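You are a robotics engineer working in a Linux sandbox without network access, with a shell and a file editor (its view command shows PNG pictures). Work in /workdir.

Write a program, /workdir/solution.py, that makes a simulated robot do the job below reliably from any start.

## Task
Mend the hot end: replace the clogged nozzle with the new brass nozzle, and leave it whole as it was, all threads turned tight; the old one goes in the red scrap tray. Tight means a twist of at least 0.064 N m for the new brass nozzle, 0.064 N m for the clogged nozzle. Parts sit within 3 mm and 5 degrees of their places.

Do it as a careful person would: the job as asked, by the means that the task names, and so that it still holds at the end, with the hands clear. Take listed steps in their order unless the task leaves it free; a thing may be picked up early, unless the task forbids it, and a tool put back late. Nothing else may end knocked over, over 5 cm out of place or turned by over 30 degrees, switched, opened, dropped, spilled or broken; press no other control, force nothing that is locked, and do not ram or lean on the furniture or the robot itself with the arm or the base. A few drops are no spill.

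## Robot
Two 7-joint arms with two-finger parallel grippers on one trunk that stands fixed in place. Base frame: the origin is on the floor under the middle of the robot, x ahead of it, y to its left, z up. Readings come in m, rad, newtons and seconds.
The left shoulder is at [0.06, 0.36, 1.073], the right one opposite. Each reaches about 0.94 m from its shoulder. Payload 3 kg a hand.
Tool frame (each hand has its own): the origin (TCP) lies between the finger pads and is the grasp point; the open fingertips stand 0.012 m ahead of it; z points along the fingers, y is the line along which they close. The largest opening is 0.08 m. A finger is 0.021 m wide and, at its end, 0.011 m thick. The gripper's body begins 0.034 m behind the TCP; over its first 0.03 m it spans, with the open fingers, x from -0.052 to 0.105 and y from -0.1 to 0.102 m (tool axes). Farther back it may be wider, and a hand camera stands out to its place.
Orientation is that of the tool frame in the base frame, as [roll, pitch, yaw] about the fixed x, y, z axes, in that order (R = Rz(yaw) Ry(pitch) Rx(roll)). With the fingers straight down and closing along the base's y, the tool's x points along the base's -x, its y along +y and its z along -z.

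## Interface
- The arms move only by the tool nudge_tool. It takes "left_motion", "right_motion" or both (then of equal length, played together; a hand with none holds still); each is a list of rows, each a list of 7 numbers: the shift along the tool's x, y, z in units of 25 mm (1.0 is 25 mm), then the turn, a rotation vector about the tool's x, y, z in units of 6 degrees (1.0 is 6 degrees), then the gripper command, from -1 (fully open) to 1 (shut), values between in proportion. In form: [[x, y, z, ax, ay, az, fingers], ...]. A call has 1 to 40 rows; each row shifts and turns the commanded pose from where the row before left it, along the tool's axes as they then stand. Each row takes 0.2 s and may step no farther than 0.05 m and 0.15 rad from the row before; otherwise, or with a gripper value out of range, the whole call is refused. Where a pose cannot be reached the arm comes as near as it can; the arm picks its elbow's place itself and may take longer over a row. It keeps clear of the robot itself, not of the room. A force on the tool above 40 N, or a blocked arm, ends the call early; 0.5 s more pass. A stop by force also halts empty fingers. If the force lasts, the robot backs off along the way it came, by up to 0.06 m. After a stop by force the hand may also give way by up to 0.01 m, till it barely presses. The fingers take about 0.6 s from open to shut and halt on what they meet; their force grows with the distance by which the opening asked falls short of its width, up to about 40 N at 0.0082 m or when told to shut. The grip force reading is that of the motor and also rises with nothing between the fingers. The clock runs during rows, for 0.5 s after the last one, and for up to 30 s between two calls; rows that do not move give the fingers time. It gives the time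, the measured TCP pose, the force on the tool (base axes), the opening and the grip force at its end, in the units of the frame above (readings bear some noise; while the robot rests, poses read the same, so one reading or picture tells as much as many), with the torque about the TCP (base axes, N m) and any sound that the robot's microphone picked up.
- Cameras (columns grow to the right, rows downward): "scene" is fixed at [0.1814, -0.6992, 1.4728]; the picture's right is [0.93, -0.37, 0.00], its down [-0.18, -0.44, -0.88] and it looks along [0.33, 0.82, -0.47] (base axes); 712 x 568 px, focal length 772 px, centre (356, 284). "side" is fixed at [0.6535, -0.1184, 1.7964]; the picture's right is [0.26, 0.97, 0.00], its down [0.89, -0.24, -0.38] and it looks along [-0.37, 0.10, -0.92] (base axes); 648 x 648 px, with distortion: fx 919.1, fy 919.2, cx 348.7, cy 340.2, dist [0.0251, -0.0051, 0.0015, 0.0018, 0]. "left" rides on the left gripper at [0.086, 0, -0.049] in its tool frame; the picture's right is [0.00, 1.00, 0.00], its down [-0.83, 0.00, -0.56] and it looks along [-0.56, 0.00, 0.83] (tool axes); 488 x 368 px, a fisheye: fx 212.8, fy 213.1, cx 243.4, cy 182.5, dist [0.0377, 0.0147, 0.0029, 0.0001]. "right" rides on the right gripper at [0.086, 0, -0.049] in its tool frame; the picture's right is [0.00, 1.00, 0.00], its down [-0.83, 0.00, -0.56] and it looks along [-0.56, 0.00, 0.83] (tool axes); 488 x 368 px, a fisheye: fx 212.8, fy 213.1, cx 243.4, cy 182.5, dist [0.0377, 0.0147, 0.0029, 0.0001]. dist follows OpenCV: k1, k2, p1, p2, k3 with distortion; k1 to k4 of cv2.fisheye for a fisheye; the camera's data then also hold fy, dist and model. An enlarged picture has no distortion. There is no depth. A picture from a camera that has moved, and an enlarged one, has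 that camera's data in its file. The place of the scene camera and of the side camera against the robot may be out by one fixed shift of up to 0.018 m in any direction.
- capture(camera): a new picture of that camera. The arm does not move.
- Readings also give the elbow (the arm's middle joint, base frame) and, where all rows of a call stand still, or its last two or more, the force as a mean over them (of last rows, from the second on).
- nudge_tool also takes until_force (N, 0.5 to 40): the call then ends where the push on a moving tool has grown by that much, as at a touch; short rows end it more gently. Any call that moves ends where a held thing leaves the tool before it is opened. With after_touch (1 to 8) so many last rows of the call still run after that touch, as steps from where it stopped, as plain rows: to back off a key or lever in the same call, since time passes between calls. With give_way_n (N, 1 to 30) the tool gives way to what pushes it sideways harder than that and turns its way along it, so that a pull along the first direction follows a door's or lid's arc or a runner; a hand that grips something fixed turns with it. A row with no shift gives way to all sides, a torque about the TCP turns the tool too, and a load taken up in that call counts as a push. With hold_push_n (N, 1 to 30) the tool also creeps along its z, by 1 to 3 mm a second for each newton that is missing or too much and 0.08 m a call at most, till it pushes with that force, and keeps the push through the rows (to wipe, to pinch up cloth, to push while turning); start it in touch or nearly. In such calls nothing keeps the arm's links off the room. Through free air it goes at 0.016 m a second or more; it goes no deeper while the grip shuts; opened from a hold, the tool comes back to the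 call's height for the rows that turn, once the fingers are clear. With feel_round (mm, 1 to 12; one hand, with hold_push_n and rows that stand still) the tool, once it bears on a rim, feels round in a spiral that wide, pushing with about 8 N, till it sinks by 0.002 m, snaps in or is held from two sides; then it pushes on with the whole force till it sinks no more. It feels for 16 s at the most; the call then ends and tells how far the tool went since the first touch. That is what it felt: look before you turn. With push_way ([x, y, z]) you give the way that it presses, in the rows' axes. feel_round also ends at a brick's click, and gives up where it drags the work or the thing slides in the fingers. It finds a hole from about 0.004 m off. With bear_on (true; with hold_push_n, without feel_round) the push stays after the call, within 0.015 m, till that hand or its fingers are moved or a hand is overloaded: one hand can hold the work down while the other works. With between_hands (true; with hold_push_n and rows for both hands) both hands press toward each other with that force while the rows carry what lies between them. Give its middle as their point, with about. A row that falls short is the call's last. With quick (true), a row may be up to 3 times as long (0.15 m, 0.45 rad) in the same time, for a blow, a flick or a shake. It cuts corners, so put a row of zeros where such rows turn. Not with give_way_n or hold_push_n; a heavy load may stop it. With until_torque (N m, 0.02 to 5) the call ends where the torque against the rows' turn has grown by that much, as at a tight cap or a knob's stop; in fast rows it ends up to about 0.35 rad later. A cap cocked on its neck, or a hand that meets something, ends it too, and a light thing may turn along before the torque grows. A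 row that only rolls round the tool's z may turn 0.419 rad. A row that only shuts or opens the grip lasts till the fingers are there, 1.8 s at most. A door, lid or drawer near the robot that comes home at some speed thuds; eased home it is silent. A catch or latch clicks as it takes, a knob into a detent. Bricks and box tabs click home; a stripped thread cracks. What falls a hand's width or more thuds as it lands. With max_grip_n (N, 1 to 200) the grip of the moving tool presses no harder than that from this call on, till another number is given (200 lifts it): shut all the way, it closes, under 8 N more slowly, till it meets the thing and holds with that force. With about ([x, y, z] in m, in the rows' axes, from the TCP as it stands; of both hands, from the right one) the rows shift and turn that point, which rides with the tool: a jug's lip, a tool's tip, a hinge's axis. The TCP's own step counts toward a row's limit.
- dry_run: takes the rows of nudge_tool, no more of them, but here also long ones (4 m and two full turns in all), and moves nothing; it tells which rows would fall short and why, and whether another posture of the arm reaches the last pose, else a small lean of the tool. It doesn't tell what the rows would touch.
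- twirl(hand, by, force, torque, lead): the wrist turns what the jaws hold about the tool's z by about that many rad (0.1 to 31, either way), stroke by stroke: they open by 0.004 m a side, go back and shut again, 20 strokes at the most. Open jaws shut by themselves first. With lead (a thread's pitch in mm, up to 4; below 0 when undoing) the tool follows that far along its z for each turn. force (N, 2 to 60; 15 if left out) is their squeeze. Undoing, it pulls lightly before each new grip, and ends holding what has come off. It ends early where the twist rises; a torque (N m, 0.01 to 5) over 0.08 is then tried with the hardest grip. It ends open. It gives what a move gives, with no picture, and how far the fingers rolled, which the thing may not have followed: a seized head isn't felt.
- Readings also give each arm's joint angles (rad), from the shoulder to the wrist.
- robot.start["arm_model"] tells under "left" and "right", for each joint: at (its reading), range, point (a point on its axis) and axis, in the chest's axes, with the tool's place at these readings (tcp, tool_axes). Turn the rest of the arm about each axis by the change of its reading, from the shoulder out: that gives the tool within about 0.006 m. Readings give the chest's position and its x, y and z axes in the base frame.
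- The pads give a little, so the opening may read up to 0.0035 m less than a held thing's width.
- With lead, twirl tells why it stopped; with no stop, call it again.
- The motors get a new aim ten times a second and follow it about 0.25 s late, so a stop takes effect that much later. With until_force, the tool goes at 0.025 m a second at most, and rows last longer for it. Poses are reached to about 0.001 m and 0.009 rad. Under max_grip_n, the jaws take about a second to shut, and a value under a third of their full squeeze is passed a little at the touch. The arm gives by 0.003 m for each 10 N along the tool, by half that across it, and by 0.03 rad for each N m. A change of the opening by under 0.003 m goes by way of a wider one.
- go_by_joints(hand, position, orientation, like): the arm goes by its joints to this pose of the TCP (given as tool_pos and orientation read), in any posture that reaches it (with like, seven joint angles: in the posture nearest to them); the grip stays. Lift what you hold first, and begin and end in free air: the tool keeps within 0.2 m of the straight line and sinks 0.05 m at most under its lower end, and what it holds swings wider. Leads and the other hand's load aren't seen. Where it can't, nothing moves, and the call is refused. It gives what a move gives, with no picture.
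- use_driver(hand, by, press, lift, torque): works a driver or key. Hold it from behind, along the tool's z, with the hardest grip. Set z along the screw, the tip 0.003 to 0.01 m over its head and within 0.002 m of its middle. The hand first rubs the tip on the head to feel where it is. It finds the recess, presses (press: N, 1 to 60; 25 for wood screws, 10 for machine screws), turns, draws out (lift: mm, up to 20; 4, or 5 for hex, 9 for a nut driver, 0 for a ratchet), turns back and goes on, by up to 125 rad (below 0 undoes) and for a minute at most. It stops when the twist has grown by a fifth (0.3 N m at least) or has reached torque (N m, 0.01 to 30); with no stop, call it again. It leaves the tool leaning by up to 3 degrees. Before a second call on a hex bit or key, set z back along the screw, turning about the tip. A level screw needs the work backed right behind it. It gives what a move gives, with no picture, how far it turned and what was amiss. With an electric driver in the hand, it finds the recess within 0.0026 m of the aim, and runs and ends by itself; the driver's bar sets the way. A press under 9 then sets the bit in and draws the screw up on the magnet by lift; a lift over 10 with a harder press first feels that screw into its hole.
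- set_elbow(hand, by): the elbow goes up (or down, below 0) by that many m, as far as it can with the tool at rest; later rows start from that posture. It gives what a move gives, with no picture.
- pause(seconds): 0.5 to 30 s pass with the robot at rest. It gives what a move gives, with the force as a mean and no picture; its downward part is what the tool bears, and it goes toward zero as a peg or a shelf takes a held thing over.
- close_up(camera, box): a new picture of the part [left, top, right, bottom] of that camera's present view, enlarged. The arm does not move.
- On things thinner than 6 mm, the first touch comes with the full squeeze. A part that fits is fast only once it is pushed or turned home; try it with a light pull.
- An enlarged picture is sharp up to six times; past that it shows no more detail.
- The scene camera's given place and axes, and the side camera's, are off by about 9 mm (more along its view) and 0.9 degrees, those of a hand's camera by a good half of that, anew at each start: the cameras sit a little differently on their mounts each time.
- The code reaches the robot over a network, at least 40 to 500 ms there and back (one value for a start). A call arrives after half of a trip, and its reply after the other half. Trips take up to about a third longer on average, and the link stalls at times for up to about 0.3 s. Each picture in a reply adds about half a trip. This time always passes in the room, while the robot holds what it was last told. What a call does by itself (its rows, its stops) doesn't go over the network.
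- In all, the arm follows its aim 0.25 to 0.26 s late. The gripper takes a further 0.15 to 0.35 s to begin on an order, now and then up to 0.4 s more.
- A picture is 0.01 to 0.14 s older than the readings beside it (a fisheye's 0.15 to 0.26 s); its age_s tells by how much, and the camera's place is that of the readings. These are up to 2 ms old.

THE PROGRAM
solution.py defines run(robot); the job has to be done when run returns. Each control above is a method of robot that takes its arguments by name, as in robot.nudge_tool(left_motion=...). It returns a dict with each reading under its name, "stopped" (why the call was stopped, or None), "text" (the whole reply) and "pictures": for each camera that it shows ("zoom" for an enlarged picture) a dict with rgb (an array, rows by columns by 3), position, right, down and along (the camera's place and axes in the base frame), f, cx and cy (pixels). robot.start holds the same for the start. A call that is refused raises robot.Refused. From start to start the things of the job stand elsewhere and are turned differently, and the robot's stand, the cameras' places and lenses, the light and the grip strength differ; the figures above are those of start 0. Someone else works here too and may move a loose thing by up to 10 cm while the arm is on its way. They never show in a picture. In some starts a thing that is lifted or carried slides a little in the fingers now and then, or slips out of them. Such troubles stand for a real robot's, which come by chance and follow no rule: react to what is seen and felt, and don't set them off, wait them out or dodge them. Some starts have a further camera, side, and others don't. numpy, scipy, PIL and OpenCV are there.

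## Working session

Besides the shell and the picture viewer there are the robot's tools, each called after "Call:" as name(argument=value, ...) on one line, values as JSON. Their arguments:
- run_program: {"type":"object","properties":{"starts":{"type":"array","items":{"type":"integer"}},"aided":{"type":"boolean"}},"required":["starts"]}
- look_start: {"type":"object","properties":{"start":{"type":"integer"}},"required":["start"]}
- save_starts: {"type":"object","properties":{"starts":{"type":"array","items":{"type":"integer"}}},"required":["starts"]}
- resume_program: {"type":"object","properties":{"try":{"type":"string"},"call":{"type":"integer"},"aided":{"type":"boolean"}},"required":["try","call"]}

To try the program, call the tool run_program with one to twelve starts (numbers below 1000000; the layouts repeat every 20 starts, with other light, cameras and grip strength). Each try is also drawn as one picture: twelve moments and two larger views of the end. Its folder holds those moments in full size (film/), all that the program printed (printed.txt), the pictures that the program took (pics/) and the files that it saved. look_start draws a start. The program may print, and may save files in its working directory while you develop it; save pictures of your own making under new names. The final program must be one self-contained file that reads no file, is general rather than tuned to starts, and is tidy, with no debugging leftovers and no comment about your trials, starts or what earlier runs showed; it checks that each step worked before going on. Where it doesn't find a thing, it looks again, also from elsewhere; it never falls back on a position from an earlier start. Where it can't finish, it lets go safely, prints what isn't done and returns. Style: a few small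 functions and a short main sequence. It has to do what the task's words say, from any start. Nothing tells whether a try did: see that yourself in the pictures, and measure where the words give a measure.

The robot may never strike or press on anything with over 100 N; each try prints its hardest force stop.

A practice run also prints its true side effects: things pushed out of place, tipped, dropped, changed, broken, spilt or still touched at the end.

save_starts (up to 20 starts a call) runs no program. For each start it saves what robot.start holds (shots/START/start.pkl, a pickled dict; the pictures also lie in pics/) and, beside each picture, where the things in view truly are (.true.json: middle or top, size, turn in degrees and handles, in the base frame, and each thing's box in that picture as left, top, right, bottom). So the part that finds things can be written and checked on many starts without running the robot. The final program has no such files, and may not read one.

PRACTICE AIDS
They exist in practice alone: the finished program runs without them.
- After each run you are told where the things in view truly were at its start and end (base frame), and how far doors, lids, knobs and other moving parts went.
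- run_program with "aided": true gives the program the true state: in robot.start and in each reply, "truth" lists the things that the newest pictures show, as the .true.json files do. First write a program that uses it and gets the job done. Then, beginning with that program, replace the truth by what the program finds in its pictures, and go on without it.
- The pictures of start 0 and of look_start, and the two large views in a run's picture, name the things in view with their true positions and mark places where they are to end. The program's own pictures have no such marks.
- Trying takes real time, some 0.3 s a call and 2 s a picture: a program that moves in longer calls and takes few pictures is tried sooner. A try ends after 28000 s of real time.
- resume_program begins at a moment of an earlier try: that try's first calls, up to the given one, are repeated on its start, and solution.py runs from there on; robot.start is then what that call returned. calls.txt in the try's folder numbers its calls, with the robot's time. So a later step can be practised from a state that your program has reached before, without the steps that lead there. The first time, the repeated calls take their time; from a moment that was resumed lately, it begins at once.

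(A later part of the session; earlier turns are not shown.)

```bash
cd /workdir; cat src/30_arm.py src/40_job.py
```

```text
# ---------------------------------------------------------------- the arm

CAMERA = Pose([0.086, 0, -0.049], np.array([[0, 1, 0], [-0.8266, 0, -0.5628], [-0.5628, 0, 0.8266]]).T)


@functools.lru_cache
def hand_boxes(opening):
    """The hand as (low corner, high corner) boxes in the tool frame: fingers, body, wrist."""
    boxes = [([-0.052, -0.1, -0.075], [0.105, 0.102, -0.034]), ([-0.06, -0.06, -0.25], [0.06, 0.06, -0.075])]
    for thick, back, front in ((0.012, 0.002, 0.012), (0.018, -0.012, 0.002), (0.03, -0.034, -0.012)):
        boxes += [([-0.0105, opening / 2, back], [0.0105, opening / 2 + thick, front]),
                  ([-0.0105, -opening / 2 - thick, back], [0.0105, -opening / 2, front])]
    return np.array(boxes)


@functools.lru_cache
def hand_points(opening):
    return np.vstack([grid(low, high, max(0.006, min(high - low) / 2)) for low, high in hand_boxes(opening)])


def hand_gap(tool, opening, points):
    """The least distance between the hand at this tool pose and the points."""
    local, boxes = (tool.inverse() @ points)[:, None], hand_boxes(opening)
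    return np.linalg.norm(local - np.clip(local, boxes[:, 0], boxes[:, 1]), axis=-1).min()


class Arm:
    """One arm with its fingers and camera. held is the part in the fingers and hold its pose there."""

    def __init__(self, robot, hand):
        self.robot, self.hand, self.reading = robot, hand, robot.start
        self.side = 1 if hand == "left" else -1
        self.shoulder = np.array(robot.start["chest position"]) + [0.06, 0.36 * self.side, 0]
        self.grip, self.held, self.hold = -1.0, None, None
        self.mount = np.zeros(6)
        self.lens = robot.start["pictures"][hand]

    @property
    def pose(self):
        angles = self.reading[self.hand + "_orientation"]
        return Pose(self.reading[self.hand + "_tool_pos"], turn("xyz", angles))

    @property
    def width(self):
        return self.reading[self.hand + "_gripper_width"]

    def easy_yaw(self, p):
        """The yaw at p that has the wrist in the middle of its range."""
        return bearing(p - self.shoulder) - 0.65 * self.side

    def yaw(self):
        """The present yaw, counted on past half a turn where the wrist has gone that far."""
        pose = self.pose
        wrist = self.side * (self.reading[self.hand + "_joint angles"][6] + np.pi / 4)
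        return wrap(yaw_of(pose.R), self.easy_yaw(pose.p) + (wrist if pose.R[2, 2] < -0.95 else 0))

    def rows(self, goal, stride=1.0):
        """Rows along the straight line to goal, turning the way that the wrist allows."""
        start, first = self.pose, self.yaw()
        slight = abs(wrap(yaw_of(goal.R) - first)) < 0.1
        last = wrap(yaw_of(goal.R), first if slight else self.easy_yaw(goal.p))
        tilt = turn("z", -first) @ start.R
        bend = Rotation.from_matrix(tilt.T @ turn("z", -last) @ goal.R).as_rotvec()
        shift, angle = goal.p - start.p, abs(last - first) + np.linalg.norm(bend)
        n = int(max(np.linalg.norm(shift) / 0.035, angle / 0.13) / stride) + 1
        axes = [turn("z", first + (last - first) * t) @ tilt @ rotation(bend * t) for t in np.linspace(0, 1, n + 1)]
        return [[*(shift @ a / n / 0.025).tolist(),
                 *(Rotation.from_matrix(a.T @ b).as_rotvec() / np.radians(6)).tolist(), self.grip]
                for a, b in zip(axes, axes[1:])]

    def rest(self, n):
        return [[0, 0, 0, 0, 0, 0, self.grip]] * n

    def reaches(self, goal):
        return "fall short" not in self.robot.dry_run(**{self.hand + "_motion": self.rows(goal, 2)})["text"]

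    def play(self, rows, **options):
        """Play rows and return why they stopped, if they did."""
        for i in range(0, len(rows), 40):
            self.reading = self.robot.nudge_tool(**{self.hand + "_motion": rows[i:i + 40]}, **options)
            stopped = self.reading["stopped"] or ""
            if self.held and self.width < 0.003:
                part, self.held = self.held, None
                raise Setback(f"the {part.name} slipped out of the fingers")
            if stopped and not options:
                raise Setback(stopped)
        return stopped

    def move(self, goal, stride=1.0):
        self.play(self.rows(goal, stride) + self.rest(2))

    def near(self, goal):
        return np.linalg.norm(self.pose.p - goal.p) < 0.01 and np.abs(self.pose.R - goal.R).max() < 0.1

    def change_posture(self, goal):
        """Go to goal, high in free air, by the joints."""
        self.move(Pose(at_height(self.pose.p, goal.p[2]), self.pose.R))
        self.reading = self.robot.go_by_joints(
            hand=self.hand, position=goal.p.tolist(), orientation=Rotation.from_matrix(goal.R).as_euler("xyz").tolist(),
            like=list(self.robot.start[self.hand + "_joint angles"]))

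    def touch(self, goal):
        """Go gently toward goal and tell whether something was touched on the way."""
        return bool(self.play(self.rows(goal, 0.3), until_force=3))

    def settle(self, goal):
        """Correct the small error that the joints' friction leaves."""
        for _ in range(4):
            if apart(self.pose.p, goal.p) < 0.0006 and abs(self.pose.p[2] - goal.p[2]) < 0.001:
                return
            self.move(goal)

    def fingers(self, opening, force=200):
        self.grip, self.held = float(1 - opening / 0.04), None
        self.play(self.rest(3), max_grip_n=force)

    def twirl(self, by, **options):
        """Turn the nozzle between the fingers along its thread; return why that stopped, if it did."""
        self.reading = self.robot.twirl(hand=self.hand, by=by, force=25, lead=float(np.sign(by) * PITCH_MM), **options)
        self.grip = 1.0 if self.width < 0.016 else float(1 - self.width / 0.04)
        return self.reading["stopped"] or ""

    def look(self):
        return View(self.robot.capture(camera=self.hand)["pictures"][self.hand], self.mount)

    def look_at(self, point, radius):
        """An enlarged view of the ball with this radius around point."""
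        camera = self.pose @ CAMERA
        aim = View(dict(self.lens, position=camera.p, **dict(zip(("right", "down", "along"), camera.R.T))), self.mount)
        half = int(np.clip(radius / aim.pixel_size(point), 30, 150))
        u, v = np.clip(aim.project(point), half, aim.size - half).astype(int).tolist()
        reply = self.robot.close_up(camera=self.hand, box=[u - half, v - half, u + half, v + half])
        return View(reply["pictures"]["zoom"], self.mount)

    def park(self):
        self.move(Pose(at_height(self.pose.p, self.shoulder[2] + 0.23), self.pose.R))
        self.move(Pose(self.shoulder + [0.36, 0.1 * self.side, 0.23], fingers_down(0)))


# ---------------------------------------------------------------- finding and handling parts

# where to look from in a search: shifts along x and y, and the tool's yaw
STATIONS = [(0, 0, 0), (-0.06, 0.14, 0.6), (-0.06, -0.14, -0.6), (0.12, -0.12, 0.6), (0.12, 0.12, -0.6)]
# views that calibrate the camera: yaw from the easy one, lean, roll, the sock's place in the tool frame
CALIBRATION_VIEWS = [(0, 0, 0, (0, 0, 0.1)), (-1.1, 0, 0, (0.05, 0.06, 0.06)), (-2.2, 0, 0.3, (0, 0, 0.055)),
                     (-1.1, 0, 0, (0.05, -0.06, 0.06)), (0, 0.4, 0, (0, 0, 0.06)), (1.1, 0, -0.3, (0, 0, 0.055)),
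                     (2.2, 0, 0, (0.04, 0, 0.055)), (1.1, 0, 0, (-0.03, 0.05, 0.08)), (0, 0, 0, (0, 0, 0.05))]
YAWS = np.arange(24) * np.pi / 12
MARGIN = 0.012  # by which open fingers stand wider than a part

Option = namedtuple("Option", "tool opening dislike")


def lean_to_mount(R):
    """The hand's lean at which a part with the axes R in the tool frame stands upright."""
    return np.arctan2(R[0, 2], -R[2, 2])


def square(part, R):
    """Whether a part with the axes R in the tool frame has its sides flat against the pads."""
    return abs(R[1, 2]) < 0.15 and abs(wrap(part.spins * np.arctan2(R[1, 0], R[1, 1]))) < 0.15 * part.spins


def mountable(part, R):
    return square(part, R) and np.radians(-42) < lean_to_mount(R) < np.radians(94)


def tip_reach(lean):
    """How far the fingertips reach below the TCP."""
    return 0.012 * abs(np.cos(lean)) + 0.0105 * abs(np.sin(lean))


def grasps(part, pose):
    """Ways to pinch a resting part; those are liked best that let it be mounted as it is held."""
    axis, points = pose.R[:, 2], points_of(part, pose)
    first = yaw_of(pose.R) if abs(axis[2]) > 0.9 else bearing(axis)
    for yaw, lean in itertools.product(first + YAWS, np.radians(np.arange(-30, 41, 10))):
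        R = fingers_down(yaw, lean)
        held, width = R.T @ pose.R, np.ptp(points @ R[:, 1])
        if part is not OLD and mountable(part, held):
            needed = lean_to_mount(held)
            p, dislike = pose.p + axis * (tip_reach(needed) - 0.0055), 1.5 * abs(needed)
        else:
            p, dislike = pose.p + UP * (tip_reach(lean) - 0.0055), 10 + 3 * lean if square(part, held) else 14
        p[2] = max(p[2], points[:, 2].min() + tip_reach(lean) + 0.002)
        yield Option(Pose(p, R), round(width + MARGIN, 3), dislike + 4 * lean ** 2 + 200 * width)


class Bench:
    """What is known of the work place, and the ways of finding and moving things in it."""

    def __init__(self, arm):
        self.arm, self.attempt = arm, 0
        self.seat = Pose(arm.shoulder * [0, 0, 1] + [0.42, 0, -0.1])  # the seated sock, once it is found
        self.last_seen = {SOCK.name: self.seat}
        self.wood, self.wides = None, []  # the bench's tint and the latest wide views of it
        self.blocked = []  # grasps that failed

    @property
    def table(self):
        return self.seat.p[2] + BENCH_TOP

    def travel(self, goal):
        """Go to goal by way of a height at which hand and load clear the hot end."""
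        arm, start = self.arm, self.arm.pose
        points = np.vstack([hand_points(0.04)] + ([points_of(arm.held, arm.hold)] if arm.held else []))
        height = self.seat.p[2] + CLEAR - min((points @ R[2]).min() for R in (start.R, goal.R))
        if start.p[2] < height - 0.003:
            arm.move(Pose(at_height(start.p, height), start.R), 0.5)
        above = Pose(at_height(goal.p, max(height, goal.p[2])), goal.R)
        arm.move(above)
        if not arm.near(above):
            arm.change_posture(above.raised(0.1))
            arm.move(above)
        if goal.p[2] < height:
            arm.move(goal)

    def overlook(self, point, yaw=0.0):
        self.travel(Pose(at_height(point, self.table + (0.13 if self.arm.held else 0.25)), fingers_down(yaw)))
        self.wides = [self.arm.look()]
        self.wood = self.wood or wood_tint(self.wides[0].picture)
        return self.wides[0]

    def sight(self, part, point):
        return Sighting(self.arm.look_at(point, 1.3 * radius_of(part) + 0.008), part, point, self.wood)

    def candidates(self, part, view):
        """Places near the hot end where a wide view shows a patch of the part's colour and size."""
        gap, thread, least = (9, 1, 0.01) if part is NEW else (3, 3, 0.15)  # highlights break up brass
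        for patch in patches(view.picture, part.colour, self.wood, gap, thread):
            point = view.point(patch.mean(axis=0), self.seat.p[2] + 0.005)
            if part is TRAY or apart(point, self.seat.p) > 0.02:
                point = view.point(patch.mean(axis=0), self.table + 0.012)
            size = cv2.contourArea(patch) * (view.pixel_size(point) / radius_of(part)) ** 2
            if least < size < 4.5 and apart(point, self.seat.p) < 0.4:
                yield point

    def note(self, part, pose):
        """Remember the pose; of its like ones, that which is nearest to how the part last stood."""
        self.last_seen[part.name] = spun_like(part, pose, self.last_seen.get(part.name, pose).R)
        return self.last_seen[part.name]

    def spot(self, part, rise=0.004):
        """Search for the part, beginning where it last was, and return its rough pose."""
        near = self.last_seen.get(part.name, self.arm.pose).p
        for i, (dx, dy, yaw) in enumerate(STATIONS):
            view = self.overlook((self.seat.p if i else near) + [dx, dy, 0], yaw)
            for point in sorted(self.candidates(part, view), key=lambda p: apart(p, near))[:5]:
                with contextlib.suppress(Setback):
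                    pose, match = fit_resting([self.sight(part, point)], point, rise)
                    if match > part.sure:
                        return self.note(part, pose)
        raise Setback(f"the {part.name} is nowhere to be seen")

    def locate(self, part):
        """The part's pose, from two close views on the side away from the hot end."""
        point, sightings = self.spot(part).p, []
        easy = self.arm.easy_yaw(point)
        yaw = easy + np.clip(wrap(bearing(self.seat.p - point) - easy + np.sin(2 * self.attempt)), -1.9, 1.9)
        for view_yaw in sorted((yaw - 0.7, yaw + 0.7), key=lambda y: abs(y - self.arm.yaw())):
            self.travel(Pose(at_height(point, self.seat.p[2] + CLEAR + 0.013), fingers_down(view_yaw)))
            sightings.append(self.sight(part, point))
            self.wides.append(self.arm.look())
        pose, match = fit_resting(sightings, point, 0.01)
        if part is SOCK:
            pose, match = fit_pose(sightings, orient_sock(pose, sightings[0].view), [0.003] * 3 + [0.01, 0.01, 0.1])
        if match < part.sure:
            raise Setback(f"two views of the {part.name} disagree")
        return self.note(part, pose)

    def free_spot(self):
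        """A place of bare bench, a hand's breadth from the hot end."""
        view, ticks = self.overlook(self.seat.p), np.arange(-40, 41) * 0.005
        points = np.stack([*np.meshgrid(ticks, ticks), np.full((81, 81), BENCH_TOP)], axis=-1) + self.seat.p
        bare = view.sample(colour_mask(view.picture, "wood", self.wood), points).reshape(81, 81) > 0.5
        room = 0.005 * cv2.distanceTransform(bare.astype(np.uint8), cv2.DIST_L2, 5)
        merit = (np.minimum(room, 0.06) - 0.3 * np.abs(apart(points, self.seat.p) - 0.115)
                 - np.maximum(np.abs(apart(points, self.arm.shoulder) - 0.53) - 0.14, 0))
        return points.reshape(-1, 3)[merit.argmax()]

    def choose(self, part, options):
        """Of these options, the one in reach that is liked best and leaves the hand the most room."""
        arm, yaw = self.arm, self.arm.yaw()
        free = [(v, colour_mask(v.picture, "wood", self.wood) | colour_mask(v.picture, part.colour, self.wood))
                for v in self.wides]

        def cost(tool, opening, dislike):
            post = BLOCK_AND_SINK
            if apart(tool.p, self.seat.p) > 0.025:
                post = np.vstack([post, points_of(NEW, Pose(NOZZLE_LOOSE * UP))])
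            gap, points = hand_gap(tool, opening, self.seat @ post), tool @ hand_points(opening + 0.004)
            if gap < 0.001 or points[:, 2].min() < self.table:
                return np.inf
            low = np.vstack([points[points[:, 2] < self.table + 0.033], tool.p])
            doubtful = np.sum(1 - np.max([view.sample(mask, low) for view, mask in free], axis=0))
            easy = arm.easy_yaw(tool.p)
            swing = wrap(yaw_of(tool.R), easy)
            failed = sum(np.linalg.norm(tool.p - b.p) < 0.01 and np.abs(tool.R - b.R).max() < 0.3 for b in self.blocked)
            return (dislike + 0.2 * np.sqrt(doubtful) + 0.01 / gap + 5 * failed
                    + 0.1 * abs(swing - yaw) + 0.05 * (swing - easy) ** 2)

        for value, option in sorted(((cost(*o), o) for o in options), key=lambda pair: pair[0])[:40]:
            if value < np.inf and arm.reaches(option.tool):
                return option
        raise Setback(f"the hand finds no room around the {part.name}")

    def confirm(self, part, pose):
        """Make sure, as far as can be seen from here, that nobody has moved the part."""
        sighting = self.sight(part, pose.p)
        seen, match = fit_pose([sighting], pose, [0.003, 0.003, 0, 0, 0, 0], sighting.view.pose.R)
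        if np.linalg.norm(seen.p - pose.p) > 0.003 or match < 0.6 * part.sure:
            raise Setback(f"the {part.name} has moved")

    def grab(self, part, pose):
        arm = self.arm
        tool, opening, _ = self.choose(part, grasps(part, pose))
        arm.fingers(opening)
        self.travel(tool.raised(0.03))
        self.confirm(part, pose)
        self.blocked.append(tool)
        if arm.touch(tool):
            if arm.pose.p[2] > tool.p[2] + 0.002:
                raise Setback(f"something is in the way of the {part.name}")
            tool = tool.raised(arm.pose.p[2] - tool.p[2] + 0.0015)
        arm.settle(tool)
        self.confirm(part, pose)
        arm.fingers(0, force=30)
        if not part.width - 0.004 < arm.width < opening - MARGIN + 0.002:
            arm.fingers(opening)
            raise Setback(f"the fingers missed the {part.name}")
        self.blocked.pop()
        self.take(part, pose)

    def take(self, part, pose):
        """Note how the part sits in the shut fingers, which centre it and square it to their pads."""
        seen = self.arm.pose.inverse() @ pose
        R = fingers_down(0, lean_to_mount(seen.R)).T if square(part, seen.R) else seen.R
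        self.arm.held, self.arm.hold = part, spun_like(part, Pose(seen.p * [1, 0, 1], R), seen.R)
        self.last_seen.pop(part.name, None)

    def measure_hold(self):
        """See how far the held part has slid: downward, or sideways if the camera is above it."""
        arm, tool = self.arm, self.arm.pose
        pose, slack = tool @ arm.hold, [0.003, 0, 0] if tool.R[2, 0] > 0.5 else [0, 0, 0.003]
        pose = fit_pose([self.sight(arm.held, pose.p)], pose, slack + [0, 0, 0], turn("z", yaw_of(tool.R)))[0]
        arm.hold = tool.inverse() @ pose

    def lower(self, place, lean=0.0):
        """Lower the held part onto place till it is felt to rest there."""
        arm, part = self.arm, self.arm.held

        def over_place(R):
            load = points_of(part, Pose(np.zeros(3), R) @ arm.hold)
            lowest = min(load[:, 2].min(), (hand_points(0.04) @ R[2]).min() - 0.001)
            return Option(Pose(place - at_height(R @ arm.hold.p, lowest), R), round(arm.width + MARGIN, 3), 0)

        tool = self.choose(part, [over_place(fingers_down(yaw, lean)) for yaw in YAWS]).tool
        self.travel(tool.raised(0.016))
        if not arm.touch(tool.raised(-0.008)):
            raise Setback(f"nothing bears the {part.name} there")

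    def let_go(self):
        arm = self.arm
        self.last_seen[arm.held.name] = arm.pose @ arm.hold
        arm.fingers(arm.width + MARGIN)

    def mount(self, height, push):
        """Feel the held part onto the hot end till its middle is at this height, and let go."""
        arm, part = self.arm, self.arm.held
        options = [Option(home @ arm.hold.inverse(), part.width + MARGIN, 3 if k and part is SOCK else 0)
                   for k, home in enumerate(spun(part, self.seat.raised(height)))]
        home = self.choose(part, options).tool @ arm.hold
        start = self.seat.p[2] + BLOCK_TOP + 0.003 - points_of(part, home)[:, 2].min()
        self.travel((home @ arm.hold.inverse()).raised(0.036))
        self.measure_hold()
        tool = (home @ Pose([0.001 * np.sin(2 * self.attempt), 0, 0]) @ arm.hold.inverse()).raised(start)
        if not arm.touch(tool):
            arm.settle(tool)
        felt = arm.play(arm.rest(5), hold_push_n=push, feel_round=2 + self.attempt % 3,
                        push_way=(-arm.pose.R[2]).tolist())
        if "sank" not in felt or (arm.pose @ arm.hold.p)[2] > home.p[2] + 0.007:
            raise Setback(f"the {part.name} does not go into its place")
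        self.let_go()

    def on_hot_end(self, pose):
        return apart(pose.p, self.seat.p) < 0.003 and pose.R[2, 2] > 0.98 and pose.p[2] > self.seat.p[2] - 0.005

    def fetch(self, part, pose):
        """Get the part into the fingers for mounting; one that lies badly is first laid better."""
        self.grab(part, pose)
        if mountable(part, self.arm.hold.R):
            return
        lean, needed = np.arcsin(self.arm.pose.R[2, 0]), lean_to_mount(self.arm.hold.R)
        if square(part, self.arm.hold.R):
            lean = wrap(needed - np.pi / 2) if needed > 0 or abs(needed) > 2.3 else needed + np.pi / 2
        self.lower(self.free_spot(), np.clip(lean, np.radians(-20), np.radians(40)))
        self.let_go()
        raise Setback(f"the {part.name} had to be laid better first")


# ---------------------------------------------------------------- the steps

def find_hot_end(bench):
    """Find the sock and the new nozzle, and take the arm that has both in easier reach."""
    other = Arm(bench.arm.robot, "right")
    other.reading = bench.arm.reading
    other.park()
    bench.seat = bench.spot(SOCK, rise=0.05)
    places = np.array([bench.seat.p, bench.spot(NEW).p, bench.spot(TRAY).p])
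    if min((bench.arm, other), key=lambda arm: np.abs(apart(places, arm.shoulder) - 0.53).max()) is other:
        bench.arm.park()
        bench.arm, bench.wood = other, None


def calibrate_camera(bench):
    arm, sightings = bench.arm, []
    bench.seat = bench.spot(SOCK, rise=0.02)
    for yaw, lean, roll, place in CALIBRATION_VIEWS:
        R = fingers_down(arm.easy_yaw(bench.seat.p) + yaw, lean, roll)
        arm.move(Pose(bench.seat.p - R @ place, R))
        sightings.append(bench.sight(SOCK, bench.seat.p))
    seat, mount = calibrate(sightings, Pose(bench.seat.p, turn("z", yaw_of(bench.seat.R))))
    for sighting in sightings:
        sighting.view = View(sighting.view.picture, mount)
    if np.median([sighting.match(seat) for sighting in sightings]) < 0.7:
        raise Setback("the views of the hot end disagree")
    bench.seat, arm.mount = bench.note(SOCK, seat), mount


def take_sock_off(bench):
    place = bench.free_spot()
    if not bench.arm.held:
        pose = bench.locate(SOCK) if bench.attempt else bench.seat
        if apart(pose.p, bench.seat.p) > 0.025:
            return
        bench.grab(SOCK, pose)
    bench.lower(place)
    bench.let_go()


def unscrew(bench, part):
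    """Turn a nozzle out of the block and keep it in the fingers."""
    arm = bench.arm
    tool = Pose(bench.seat.p + (NOZZLE_TIGHT + 0.0105) * UP, fingers_down(arm.easy_yaw(bench.seat.p)))
    arm.fingers(0.03)
    bench.travel(tool.raised(0.02))
    if arm.touch(tool):
        raise Setback(f"something is in the way of the {part.name}")
    for _ in range(6):
        arm.settle(Pose(at_height(tool.p, max(arm.pose.p[2], tool.p[2])), arm.pose.R))
        if "come off" in arm.twirl(-31):
            return bench.take(part, Pose(at_height(tool.p, arm.pose.p[2] - 0.01)))
    raise Setback(f"the {part.name} does not come off its thread")


def unscrew_old_nozzle(bench):
    unscrew(bench, OLD)


def in_tray(point, tray):
    return bool(np.all(np.abs(tray.inverse() @ point)[:2] < [0.043, 0.033]))


def scrap_old_nozzle(bench):
    arm = bench.arm
    if not arm.held:
        tray = bench.spot(TRAY)
        pose = bench.locate(OLD)
        if in_tray(pose.p, tray):
            return
        bench.grab(OLD, pose)
    floor = at_height(bench.spot(TRAY).p, bench.table + 0.004)
    bench.lower(floor)
    view = arm.look()
    red = view.sample(colour_mask(view.picture, TRAY.colour, bench.wood), floor + rings((0.02, 0)))
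    if red.mean() < 0.4:
        raise Setback("the tray is not under the clogged nozzle")
    bench.let_go()
    if not in_tray(bench.last_seen[OLD.name].p, bench.spot(TRAY)):
        raise Setback("the tray has moved")


def nozzle_height(bench):
    """How far the new nozzle stands above the height at which it is tight."""
    tight = bench.seat.raised(NOZZLE_TIGHT)
    seen, match = fit_pose([bench.sight(NEW, tight.p)], tight.raised(0.002), [0.0003, 0.0003, 0.004, 0, 0, 0])
    if match < 0.2:
        raise Setback("the new nozzle is not in the block")
    return seen.p[2] - tight.p[2]


def screw_in_new_nozzle(bench):
    arm = bench.arm
    if not arm.held:
        pose = bench.locate(NEW)
        if not bench.on_hot_end(pose):
            bench.fetch(NEW, pose)
    if arm.held:
        bench.mount(NOZZLE_LOOSE, push=5)
    tight = Pose(bench.seat.p + (NOZZLE_TIGHT + 0.0105) * UP, fingers_down(arm.easy_yaw(bench.seat.p)))
    arm.fingers(0.03)
    bench.travel(tight.raised(0.025))
    height = nozzle_height(bench)
    for torque in TIGHTENING_NM:
        arm.settle(Pose(tight.p + max(height, 0) * UP, arm.pose.R))
        stopped = arm.twirl(31, torque=torque)
        arm.fingers(0.03)
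        height = nozzle_height(bench)
        if "torque asked for" in stopped:
            if height < 0.002:
                return
            unscrew(bench, NEW)
            raise Setback("the new nozzle jammed before it was home")
    raise Setback("the new nozzle does not come tight")


def put_sock_back(bench):
    arm = bench.arm
    if not arm.held:
        pose = bench.locate(SOCK)
        if bench.on_hot_end(pose) and pose.p[2] < bench.seat.p[2] + 0.0015:
            return
        bench.fetch(SOCK, pose)
    bench.mount(0.0, push=8)
    bench.travel(Pose(bench.seat.p + 0.045 * UP, fingers_down(arm.easy_yaw(bench.seat.p))))
    pose, match = fit_pose([bench.sight(SOCK, bench.seat.p)], bench.seat, [0.0003, 0.0003, 0.003, 0, 0, 0.05])
    if match < SOCK.sure or pose.p[2] > bench.seat.p[2] + 0.0015:
        raise Setback("the sock is not home")


def put_down(bench):
    if bench.arm.held:
        bench.lower(bench.free_spot())
        bench.let_go()


def withdraw(bench):
    bench.travel(Pose(at_height(bench.arm.pose.p, bench.table + 0.3), fingers_down(0)))


def persist(bench, step):
    """Try a step again after each setback, within reason; tell whether it was done."""
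    for attempt in range(10):
        bench.attempt = attempt
        try:
            step(bench)
            return True
        except (Setback, bench.arm.robot.Refused) as setback:
            print(f"Setback: {setback}")
    return False


def run(robot):
    bench = Bench(Arm(robot, "left"))
    undone = [find_hot_end, calibrate_camera, take_sock_off, unscrew_old_nozzle, scrap_old_nozzle,
              screw_in_new_nozzle, put_sock_back]
    for step in list(undone):
        if persist(bench, step):
            undone.remove(step)
        elif not persist(bench, put_down) or step is not scrap_old_nozzle:
            break
    persist(bench, withdraw)
    print("Not done: " + ", ".join(step.__name__.replace("_", " ") for step in undone) if undone
          else "The hot end is mended.")
```

```bash
cd /workdir; cat dev/build.sh dev/wrap.py dev/drop.py dev/data.py dev/lib.py dev/show.py; ls runs
```

```text
#!/bin/sh
cd /workdir; cat src/*.py > solution.py
for f in "$@"; do cat dev/$f.py >> solution.py; done
python3 -m py_compile solution.py && wc -l solution.py


# ======== development wrapper (not part of the final program)
import re, sys, time, json, traceback
np.set_printoptions(suppress=True, precision=4, linewidth=200)
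TR, STATE = {}, {'n': 0, 't': 0, 'arm': None, 'events': []}
_print = print
INDEX = []
def print(*a):
    _print(*a); 
    if a and isinstance(a[0], str) and a[0].startswith(('Setback', 'Not done', 'The hot')): STATE['events'].append(f"{STATE['n']}:{a[0][:70]}")
class Spy:
    def __init__(s, robot): s.r = robot; s.start = robot.start; s.Refused = robot.Refused; s.note(robot.start)
    def note(s, r):
        for t in r.get('truth', []): TR[t['name']] = t
    def __getattr__(s, name):
        def call(**kw):
            r = getattr(s.r, name)(**kw); STATE['n'] += 1; s.note(r)
            if name in ('capture', 'close_up'):
                arm = STATE['arm']
                INDEX.append(dict(call=STATE['n'], why=[f.name for f in traceback.extract_stack()[-6:-1]], mount=arm.mount.tolist(), held=arm.held and arm.held.name,
                                  hold=arm.held and [arm.hold.p.tolist(), arm.hold.R.tolist()], tool=[arm.pose.p.tolist(), arm.pose.R.tolist()],
                                  truth={k: TR.get(k) for k in (NEW.name, OLD.name, SOCK.name, 'red scrap tray')}))
            if 'time' in r:
                hand = kw.get('hand') or ('left' if 'left_motion' in kw else 'right')
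                ks = ('time:', 'left_', 'right_', 'left joints', 'right joints', 'chest', 'taken', 'stops so far')
                ex = re.sub('; the commanded pose.*', '', ' | '.join(l for l in r['text'].split('\n') if not l.startswith(ks)))
                R = turn('xyz', r[hand+'_orientation']); p = np.array(r[hand+'_tool_pos']); arm = STATE['arm']; h = ''
                if arm and arm.held and arm.held.name in TR:
                    t = TR[arm.held.name]; h = f" hold {(arm.hold.p*1000).round(1)} true {((np.array(t['centre'])-p)@R*1000).round(1)} tilt {t['tilt']}"
                o = {k: v for k, v in kw.items() if 'motion' not in k and k not in ('hand', 'push_way')}
                _print(f"{STATE['n']:3d} {r['time']:6.1f} {name[:5]} {p} yaw {np.degrees(yaw_of(R)):.0f} lean {np.degrees(np.arctan2(R[2,0],-R[2,2])):.0f} w {r[hand+'_gripper_width']} {o or ''}{h} {ex[:260]}")
            elif name == 'dry_run' and 'short' in r['text']: _print(f"{STATE['n']:3d} dry", re.sub(r'row [\d, ]+\(', '(', r['text'])[:140])
            return r
        return call
def _pose_text(pose, part):
    t = TR.get(part.name if part is not TRAY else 'red scrap tray'); a = pose.R[:, 2]
    s = f"{pose.p} tilt {np.degrees(np.arccos(np.clip(a[2],-1,1))):.0f} head {np.degrees(bearing(a)):.0f} yaw {np.degrees(yaw_of(pose.R)):.1f}"
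    return s + (f" err {((pose.p-t['centre'])*1000).round(1)} (true tilt {t['tilt']} yaw {t['yaw']})" if t else '')
_fr, _fp, _ai, _cal = fit_resting, fit_pose, Arm.play, calibrate
def fit_resting(ss, point, rise):
    global fit_pose
    keep, fit_pose = fit_pose, _fp
    try: r = _fr(ss, point, rise)
    finally: fit_pose = keep
    _print(f"      [{STATE['n']}] rest{len(ss)} {ss[0].part.name} q {r[1]:.2f}", _pose_text(r[0], ss[0].part)); return r
def fit_pose(ss, *a):
    r = _fp(ss, *a); _print(f"      [{STATE['n']}] fit {ss[0].part.name} q {r[1]:.2f}", _pose_text(r[0], ss[0].part)); return r
def calibrate(ss, g):
    r = _cal(ss, g); _print('      cal', _pose_text(r[0], SOCK), (r[1]*1000).round(1)); return r
def _play(self, *a, **k):
    STATE['arm'] = self; return _ai(self, *a, **k)
Arm.play = _play
_run = run
def run(robot):
    try: _run(Spy(robot))
    except Exception: _print(traceback.format_exc()); STATE['events'].append('CRASH ' + traceback.format_exc()[-300:])
    json.dump(INDEX, open('index.json', 'w'))
    _print(' ' * 3000); _print('EVENTS', ' ; '.join(STATE['events']))

# ======== development: let parts fall mid-carry
RNG, PLAN = None, None
_travel = Bench.travel
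def _dropping(self, goal):
    global RNG, PLAN
    arm = self.arm
    if RNG is None:
        RNG = np.random.default_rng(int(abs(arm.robot.start['left_tool_pos'][0] * 1e4 + arm.robot.start['right_tool_pos'][1] * 1e7)) + SALT)
        PLAN = list(DROPS)
    if arm.held and PLAN and arm.held.name == PLAN[0].name and apart(goal.p, arm.pose.p) > 0.04:
        PLAN.pop(0)
        t = RNG.uniform(0.1, 0.9); start = arm.pose
        lean = RNG.uniform(*LEAN)
        _travel(self, Pose(at_height(start.p + t * (goal.p - start.p), self.table + 0.125), fingers_down(yaw_of(start.R), lean)))
        part = arm.held; arm.fingers(0.04); _print('DROPPED', part.name, t, lean)
        raise Setback(f'test drop of {part.name}')
    return _travel(self, goal)
Bench.travel = _dropping
SALT, LEAN = 0, (-0.5, 0.9)
DROPS = [SOCK, OLD, NEW, SOCK]
import json, glob, numpy as np
from PIL import Image
def truth(s):
    T={}
    for f in glob.glob(f'/workdir/shots/{s%20}/pics/*.true.json'):
        for t in json.load(open(f))['things']: T[t['name']]=t
    return T
def load(f):
    p=json.load(open(f[:-4]+'.json'))
    for k in ('position','right','down','along'): p[k]=np.array(p[k])
    p['rgb']=np.array(Image.open(f).convert('RGB')); p['file']=f
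    return p
def pics(run):
    return [load(f) for f in sorted(glob.glob(f'/workdir/runs/{run}/pics/*.png')) if '/000_' not in f]
RUNS=[f'016_start{s}' for s in (1,2,4,5,6,7,8,9,10,11,12,13)]+[f'012_start{s}' for s in (1,2,3,19)]
def num(run): return int(run.split('start')[1])
def tagged(run):
    ps=pics(run); ix=json.load(open(f'/workdir/runs/{run}/index.json'))
    for p,i in zip(ps,ix): p.update(i); p['run']=run
    return ps
RUNS2=[f'018_start{s}' for s in (0,9,13,16,18,5)]
def sheet(ims, cols, size, out='/workdir/m.png'):
    import cv2
    ims=[cv2.resize(i,(size,int(size*i.shape[0]/i.shape[1])),interpolation=cv2.INTER_AREA) for i in ims]
    ims=[i if i.ndim==3 else np.repeat(i[...,None],3,2) for i in ims]
    h=max(i.shape[0] for i in ims)
    W=np.zeros((h*((len(ims)+cols-1)//cols),size*cols,3),np.uint8)
    for k,i in enumerate(ims): W[k//cols*h:k//cols*h+i.shape[0],k%cols*size:(k%cols+1)*size]=i
    Image.fromarray(W).save(out)
def indexed(run):
    ps=pics(run); ix=json.load(open(f'/workdir/runs/{run}/index.json'))
    for p,i in zip(ps,ix): p.update(i); p['run']=run
    return ps
import glob
exec(''.join(open(f).read() for f in sorted(glob.glob('/workdir/src/[12]*.py'))))
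DBG=[]
import sys
from data import *
from lib import *
run,lo,hi=sys.argv[1],int(sys.argv[2]),int(sys.argv[3]); colour=sys.argv[4]; only=sys.argv[5] if len(sys.argv)>5 else ''
ps=indexed(run); wood=wood_tint([p for p in ps if 'zoom' not in p['file'] and p['call']<30][-1]); ims=[]
for p in ps:
    if lo<=p['call']<=hi and only in p['file']:
        im=p['rgb'].copy(); g=9 if 'zoom' in p['file'] else 3
        cv2.drawContours(im,patches(p,colour,wood,g,g),-1,(0,255,255),1); cv2.putText(im,f"{p['call']} {p['why'][-3]}",(5,25),0,0.8,(255,255,255),2); ims.append(im)
sheet(ims,min(5,len(ims)),320 if len(ims)>4 else 400)
002_start0
003_start0
004_start0
005_start0
006_start0
007_start0
008_start0
009_start0
010_start0
011_start1
011_start19
011_start2
011_start3
012_start1
012_start19
012_start2
012_start3
013_start1
014_start1
015_start0
016_start1
016_start10
016_start11
016_start12
016_start13
016_start2
016_start4
016_start5
016_start6
016_start7
016_start8
016_start9
017_start0
017_start12
018_start0
018_start13
018_start16
018_start18
018_start5
018_start9
019_start0
020_start1
020_start11
020_start19
020_start7
021_start10
021_start12
021_start13
021_start14
021_start15
021_start2
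021_start3
021_start4
021_start5
021_start6
021_start8
021_start9
022_start16
022_start17
022_start18
022_start3
```

```bash
cd /workdir/dev; python3 show.py 022_start18 186 232 brass; grep -a -n -E "^ *(1[89][0-9]|2[0-3][0-9]) |\[(1[89][0-9]|2[0-3][0-9])\]|Setback|DROPPED" ../runs/022_start18/printed.txt | cut -c1-190 | sed -n 1,90p
```

```text
32:DROPPED silicone sock 0.4180965634106605 -0.2552408709780585
33:Setback: test drop of silicone sock
51:DROPPED clogged nozzle 0.7724688808360537 0.8716331550456426
52:Setback: test drop of clogged nozzle
58:Setback: the clogged nozzle is not where it was
66:Setback: two views of the clogged nozzle disagree
74:Setback: two views of the clogged nozzle disagree
80:Setback: the clogged nozzle is not where it was
88:Setback: two views of the clogged nozzle disagree
96:Setback: two views of the clogged nozzle disagree
102:Setback: the clogged nozzle is not where it was
110:Setback: two views of the clogged nozzle disagree
118:Setback: two views of the clogged nozzle disagree
130:      [180] fit new brass nozzle q 0.82 [0.4589 0.1267 0.9132] tilt 0 head 0 yaw -0.0 err [-0.1 -1.3  0.2] (true tilt 0 yaw 4.0)
131:181  433.1 nudge [0.4599 0.1271 0.919 ] yaw -135 lean 0 w 0.0127 {'max_grip_n': 30} 
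132:183  435.7 nudge [0.4607 0.1279 1.0208] yaw -135 lean 0 w 0.0126  hold [-0.1 -0.   6.4] true [0.3 0.1 5.8] tilt 0 
133:184  437.5 nudge [0.4068 0.0812 1.0246] yaw -135 lean 10 w 0.0126  hold [-0.1 -0.   6.4] true [0.4 0.3 5.8] tilt 10 
134:185  439.2 nudge [0.4068 0.0813 1.0246] yaw -135 lean 10 w 0.0397 {'max_grip_n': 200} heard: thud
135:DROPPED new brass nozzle 0.7007286351798472 0.17828481909224925
136:Setback: test drop of new brass nozzle
137:186  444.4 nudge [0.4073 0.0798 1.1505] yaw 0 lean 0 w 0.0397  
138:      [188] rest1 new brass nozzle q 0.70 [0.4418 0.0483 0.9081] tilt 86 head -127 yaw -126.6 err [-0.2 -0.7  1.1] (true tilt 90 yaw -36.0)
139:189  450.2 nudge [0.4417 0.0465 1.013 ] yaw -99 lean -0 w 0.0397  
140:192  454.2 nudge [0.4417 0.0488 1.013 ] yaw -179 lean 0 w 0.0397  
141:      [194] rest2 new brass nozzle q 0.56 [0.4427 0.0481 0.9071] tilt 91 head -126 yaw -126.0 err [ 0.7 -0.9  0.1] (true tilt 90 yaw -36.0)
142:196  459.0 nudge [0.4417 0.0488 1.013 ] yaw -179 lean 0 w 0.0324 {'max_grip_n': 200} 
143:197  460.9 nudge [0.4433 0.0489 1.0158] yaw -171 lean -20 w 0.0324  
144:198  462.4 nudge [0.4422 0.0474 0.9477] yaw -171 lean -20 w 0.0324  
145:      [199] fit new brass nozzle q 0.04 [0.4425 0.0482 0.9073] tilt 91 head -126 yaw -126.2 err [ 0.5 -0.8  0.3] (true tilt 90 yaw -36.0)
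146:Setback: the new brass nozzle has moved
147:200  464.7 nudge [0.4418 0.0481 1.0148] yaw -171 lean -20 w 0.0324  
148:201  471.1 nudge [0.4436 0.0472 1.1502] yaw 0 lean -0 w 0.0324  
149:      [203] rest1 new brass nozzle q 0.65 [0.4423 0.0481 0.9085] tilt 84 head -127 yaw -127.0 err [ 0.3 -0.9  1.5] (true tilt 90 yaw -36.0)
150:204  478.2 nudge [0.4408 0.048  1.0143] yaw -145 lean -0 w 0.0324  
151:207  482.2 nudge [0.442  0.0486 1.0138] yaw 135 lean -0 w 0.0324  
152:      [209] rest2 new brass nozzle q 0.43 [0.4429 0.0482 0.9078] tilt 92 head -125 yaw -125.2 err [ 0.9 -0.8  0.8] (true tilt 90 yaw -36.0)
153:Setback: two views of the new brass nozzle disagree
154:210  492.7 nudge [0.442  0.0489 1.1499] yaw -0 lean 0 w 0.0324  
155:      [212] rest1 new brass nozzle q 0.65 [0.4417 0.048  0.9089] tilt 83 head -127 yaw -127.1 err [-0.3 -1.   1.9] (true tilt 90 yaw -36.0)
156:213  500.1 nudge [0.4416 0.0473 1.0132] yaw -145 lean 0 w 0.0324  
157:216  504.1 nudge [0.4415 0.0485 1.0139] yaw 135 lean 0 w 0.0324  
158:      [218] rest2 new brass nozzle q 0.44 [0.4428 0.0479 0.908 ] tilt 92 head -125 yaw -125.2 err [ 0.8 -1.1  1. ] (true tilt 90 yaw -36.0)
159:Setback: two views of the new brass nozzle disagree
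160:219  514.1 nudge [0.4414 0.0483 1.1497] yaw -0 lean 0 w 0.0324  
161:      [221] rest1 new brass nozzle q 0.67 [0.4421 0.0482 0.9078] tilt 84 head -127 yaw -128.5 err [ 0.1 -0.8  0.8] (true tilt 90 yaw -36.0)
162:222  520.0 nudge [0.443  0.0473 1.0141] yaw -94 lean 0 w 0.0324  
163:225  524.0 nudge [0.4413 0.049  1.013 ] yaw -174 lean 0 w 0.0324  
164:      [227] rest2 new brass nozzle q 0.58 [0.4429 0.0481 0.9075] tilt 92 head -126 yaw -125.9 err [ 0.9 -0.9  0.5] (true tilt 90 yaw -36.0)
165:229  529.4 nudge [0.4413 0.049  1.0131] yaw -174 lean 0 w 0.0324 {'max_grip_n': 200} 
166:230  531.3 nudge [0.4433 0.0475 1.0146] yaw -171 lean -20 w 0.0324  
167:231  532.8 nudge [0.4426 0.0479 0.9461] yaw -171 lean -20 w 0.0324  
168:Setback: the new brass nozzle is not where it was
169:233  535.1 nudge [0.4428 0.0465 1.0172] yaw -171 lean -20 w 0.0324  
170:234  541.5 nudge [0.4424 0.05   1.1503] yaw 0 lean -0 w 0.0324  
171:      [236] rest1 new brass nozzle q 0.66 [0.4421 0.0482 0.9087] tilt 85 head -127 yaw -126.4 err [ 0.1 -0.8  1.7] (true tilt 90 yaw -36.0)
172:237  549.4 nudge [0.4423 0.0485 1.0144] yaw -146 lean -0 w 0.0324  
175:Setback: two views of the new brass nozzle disagree
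181:Setback: two views of the new brass nozzle disagree
191:Setback: the new brass nozzle has moved
198:Setback: two views of the new brass nozzle disagree
204:Setback: two views of the new brass nozzle disagree
208:EVENTS 46:Setback: test drop of silicone sock ; 67:Setback: test drop of clogged nozzle ; 75:Setback: the clogged nozzle is not where it was ; 87:Setback: two views of the clogged nozzle
```

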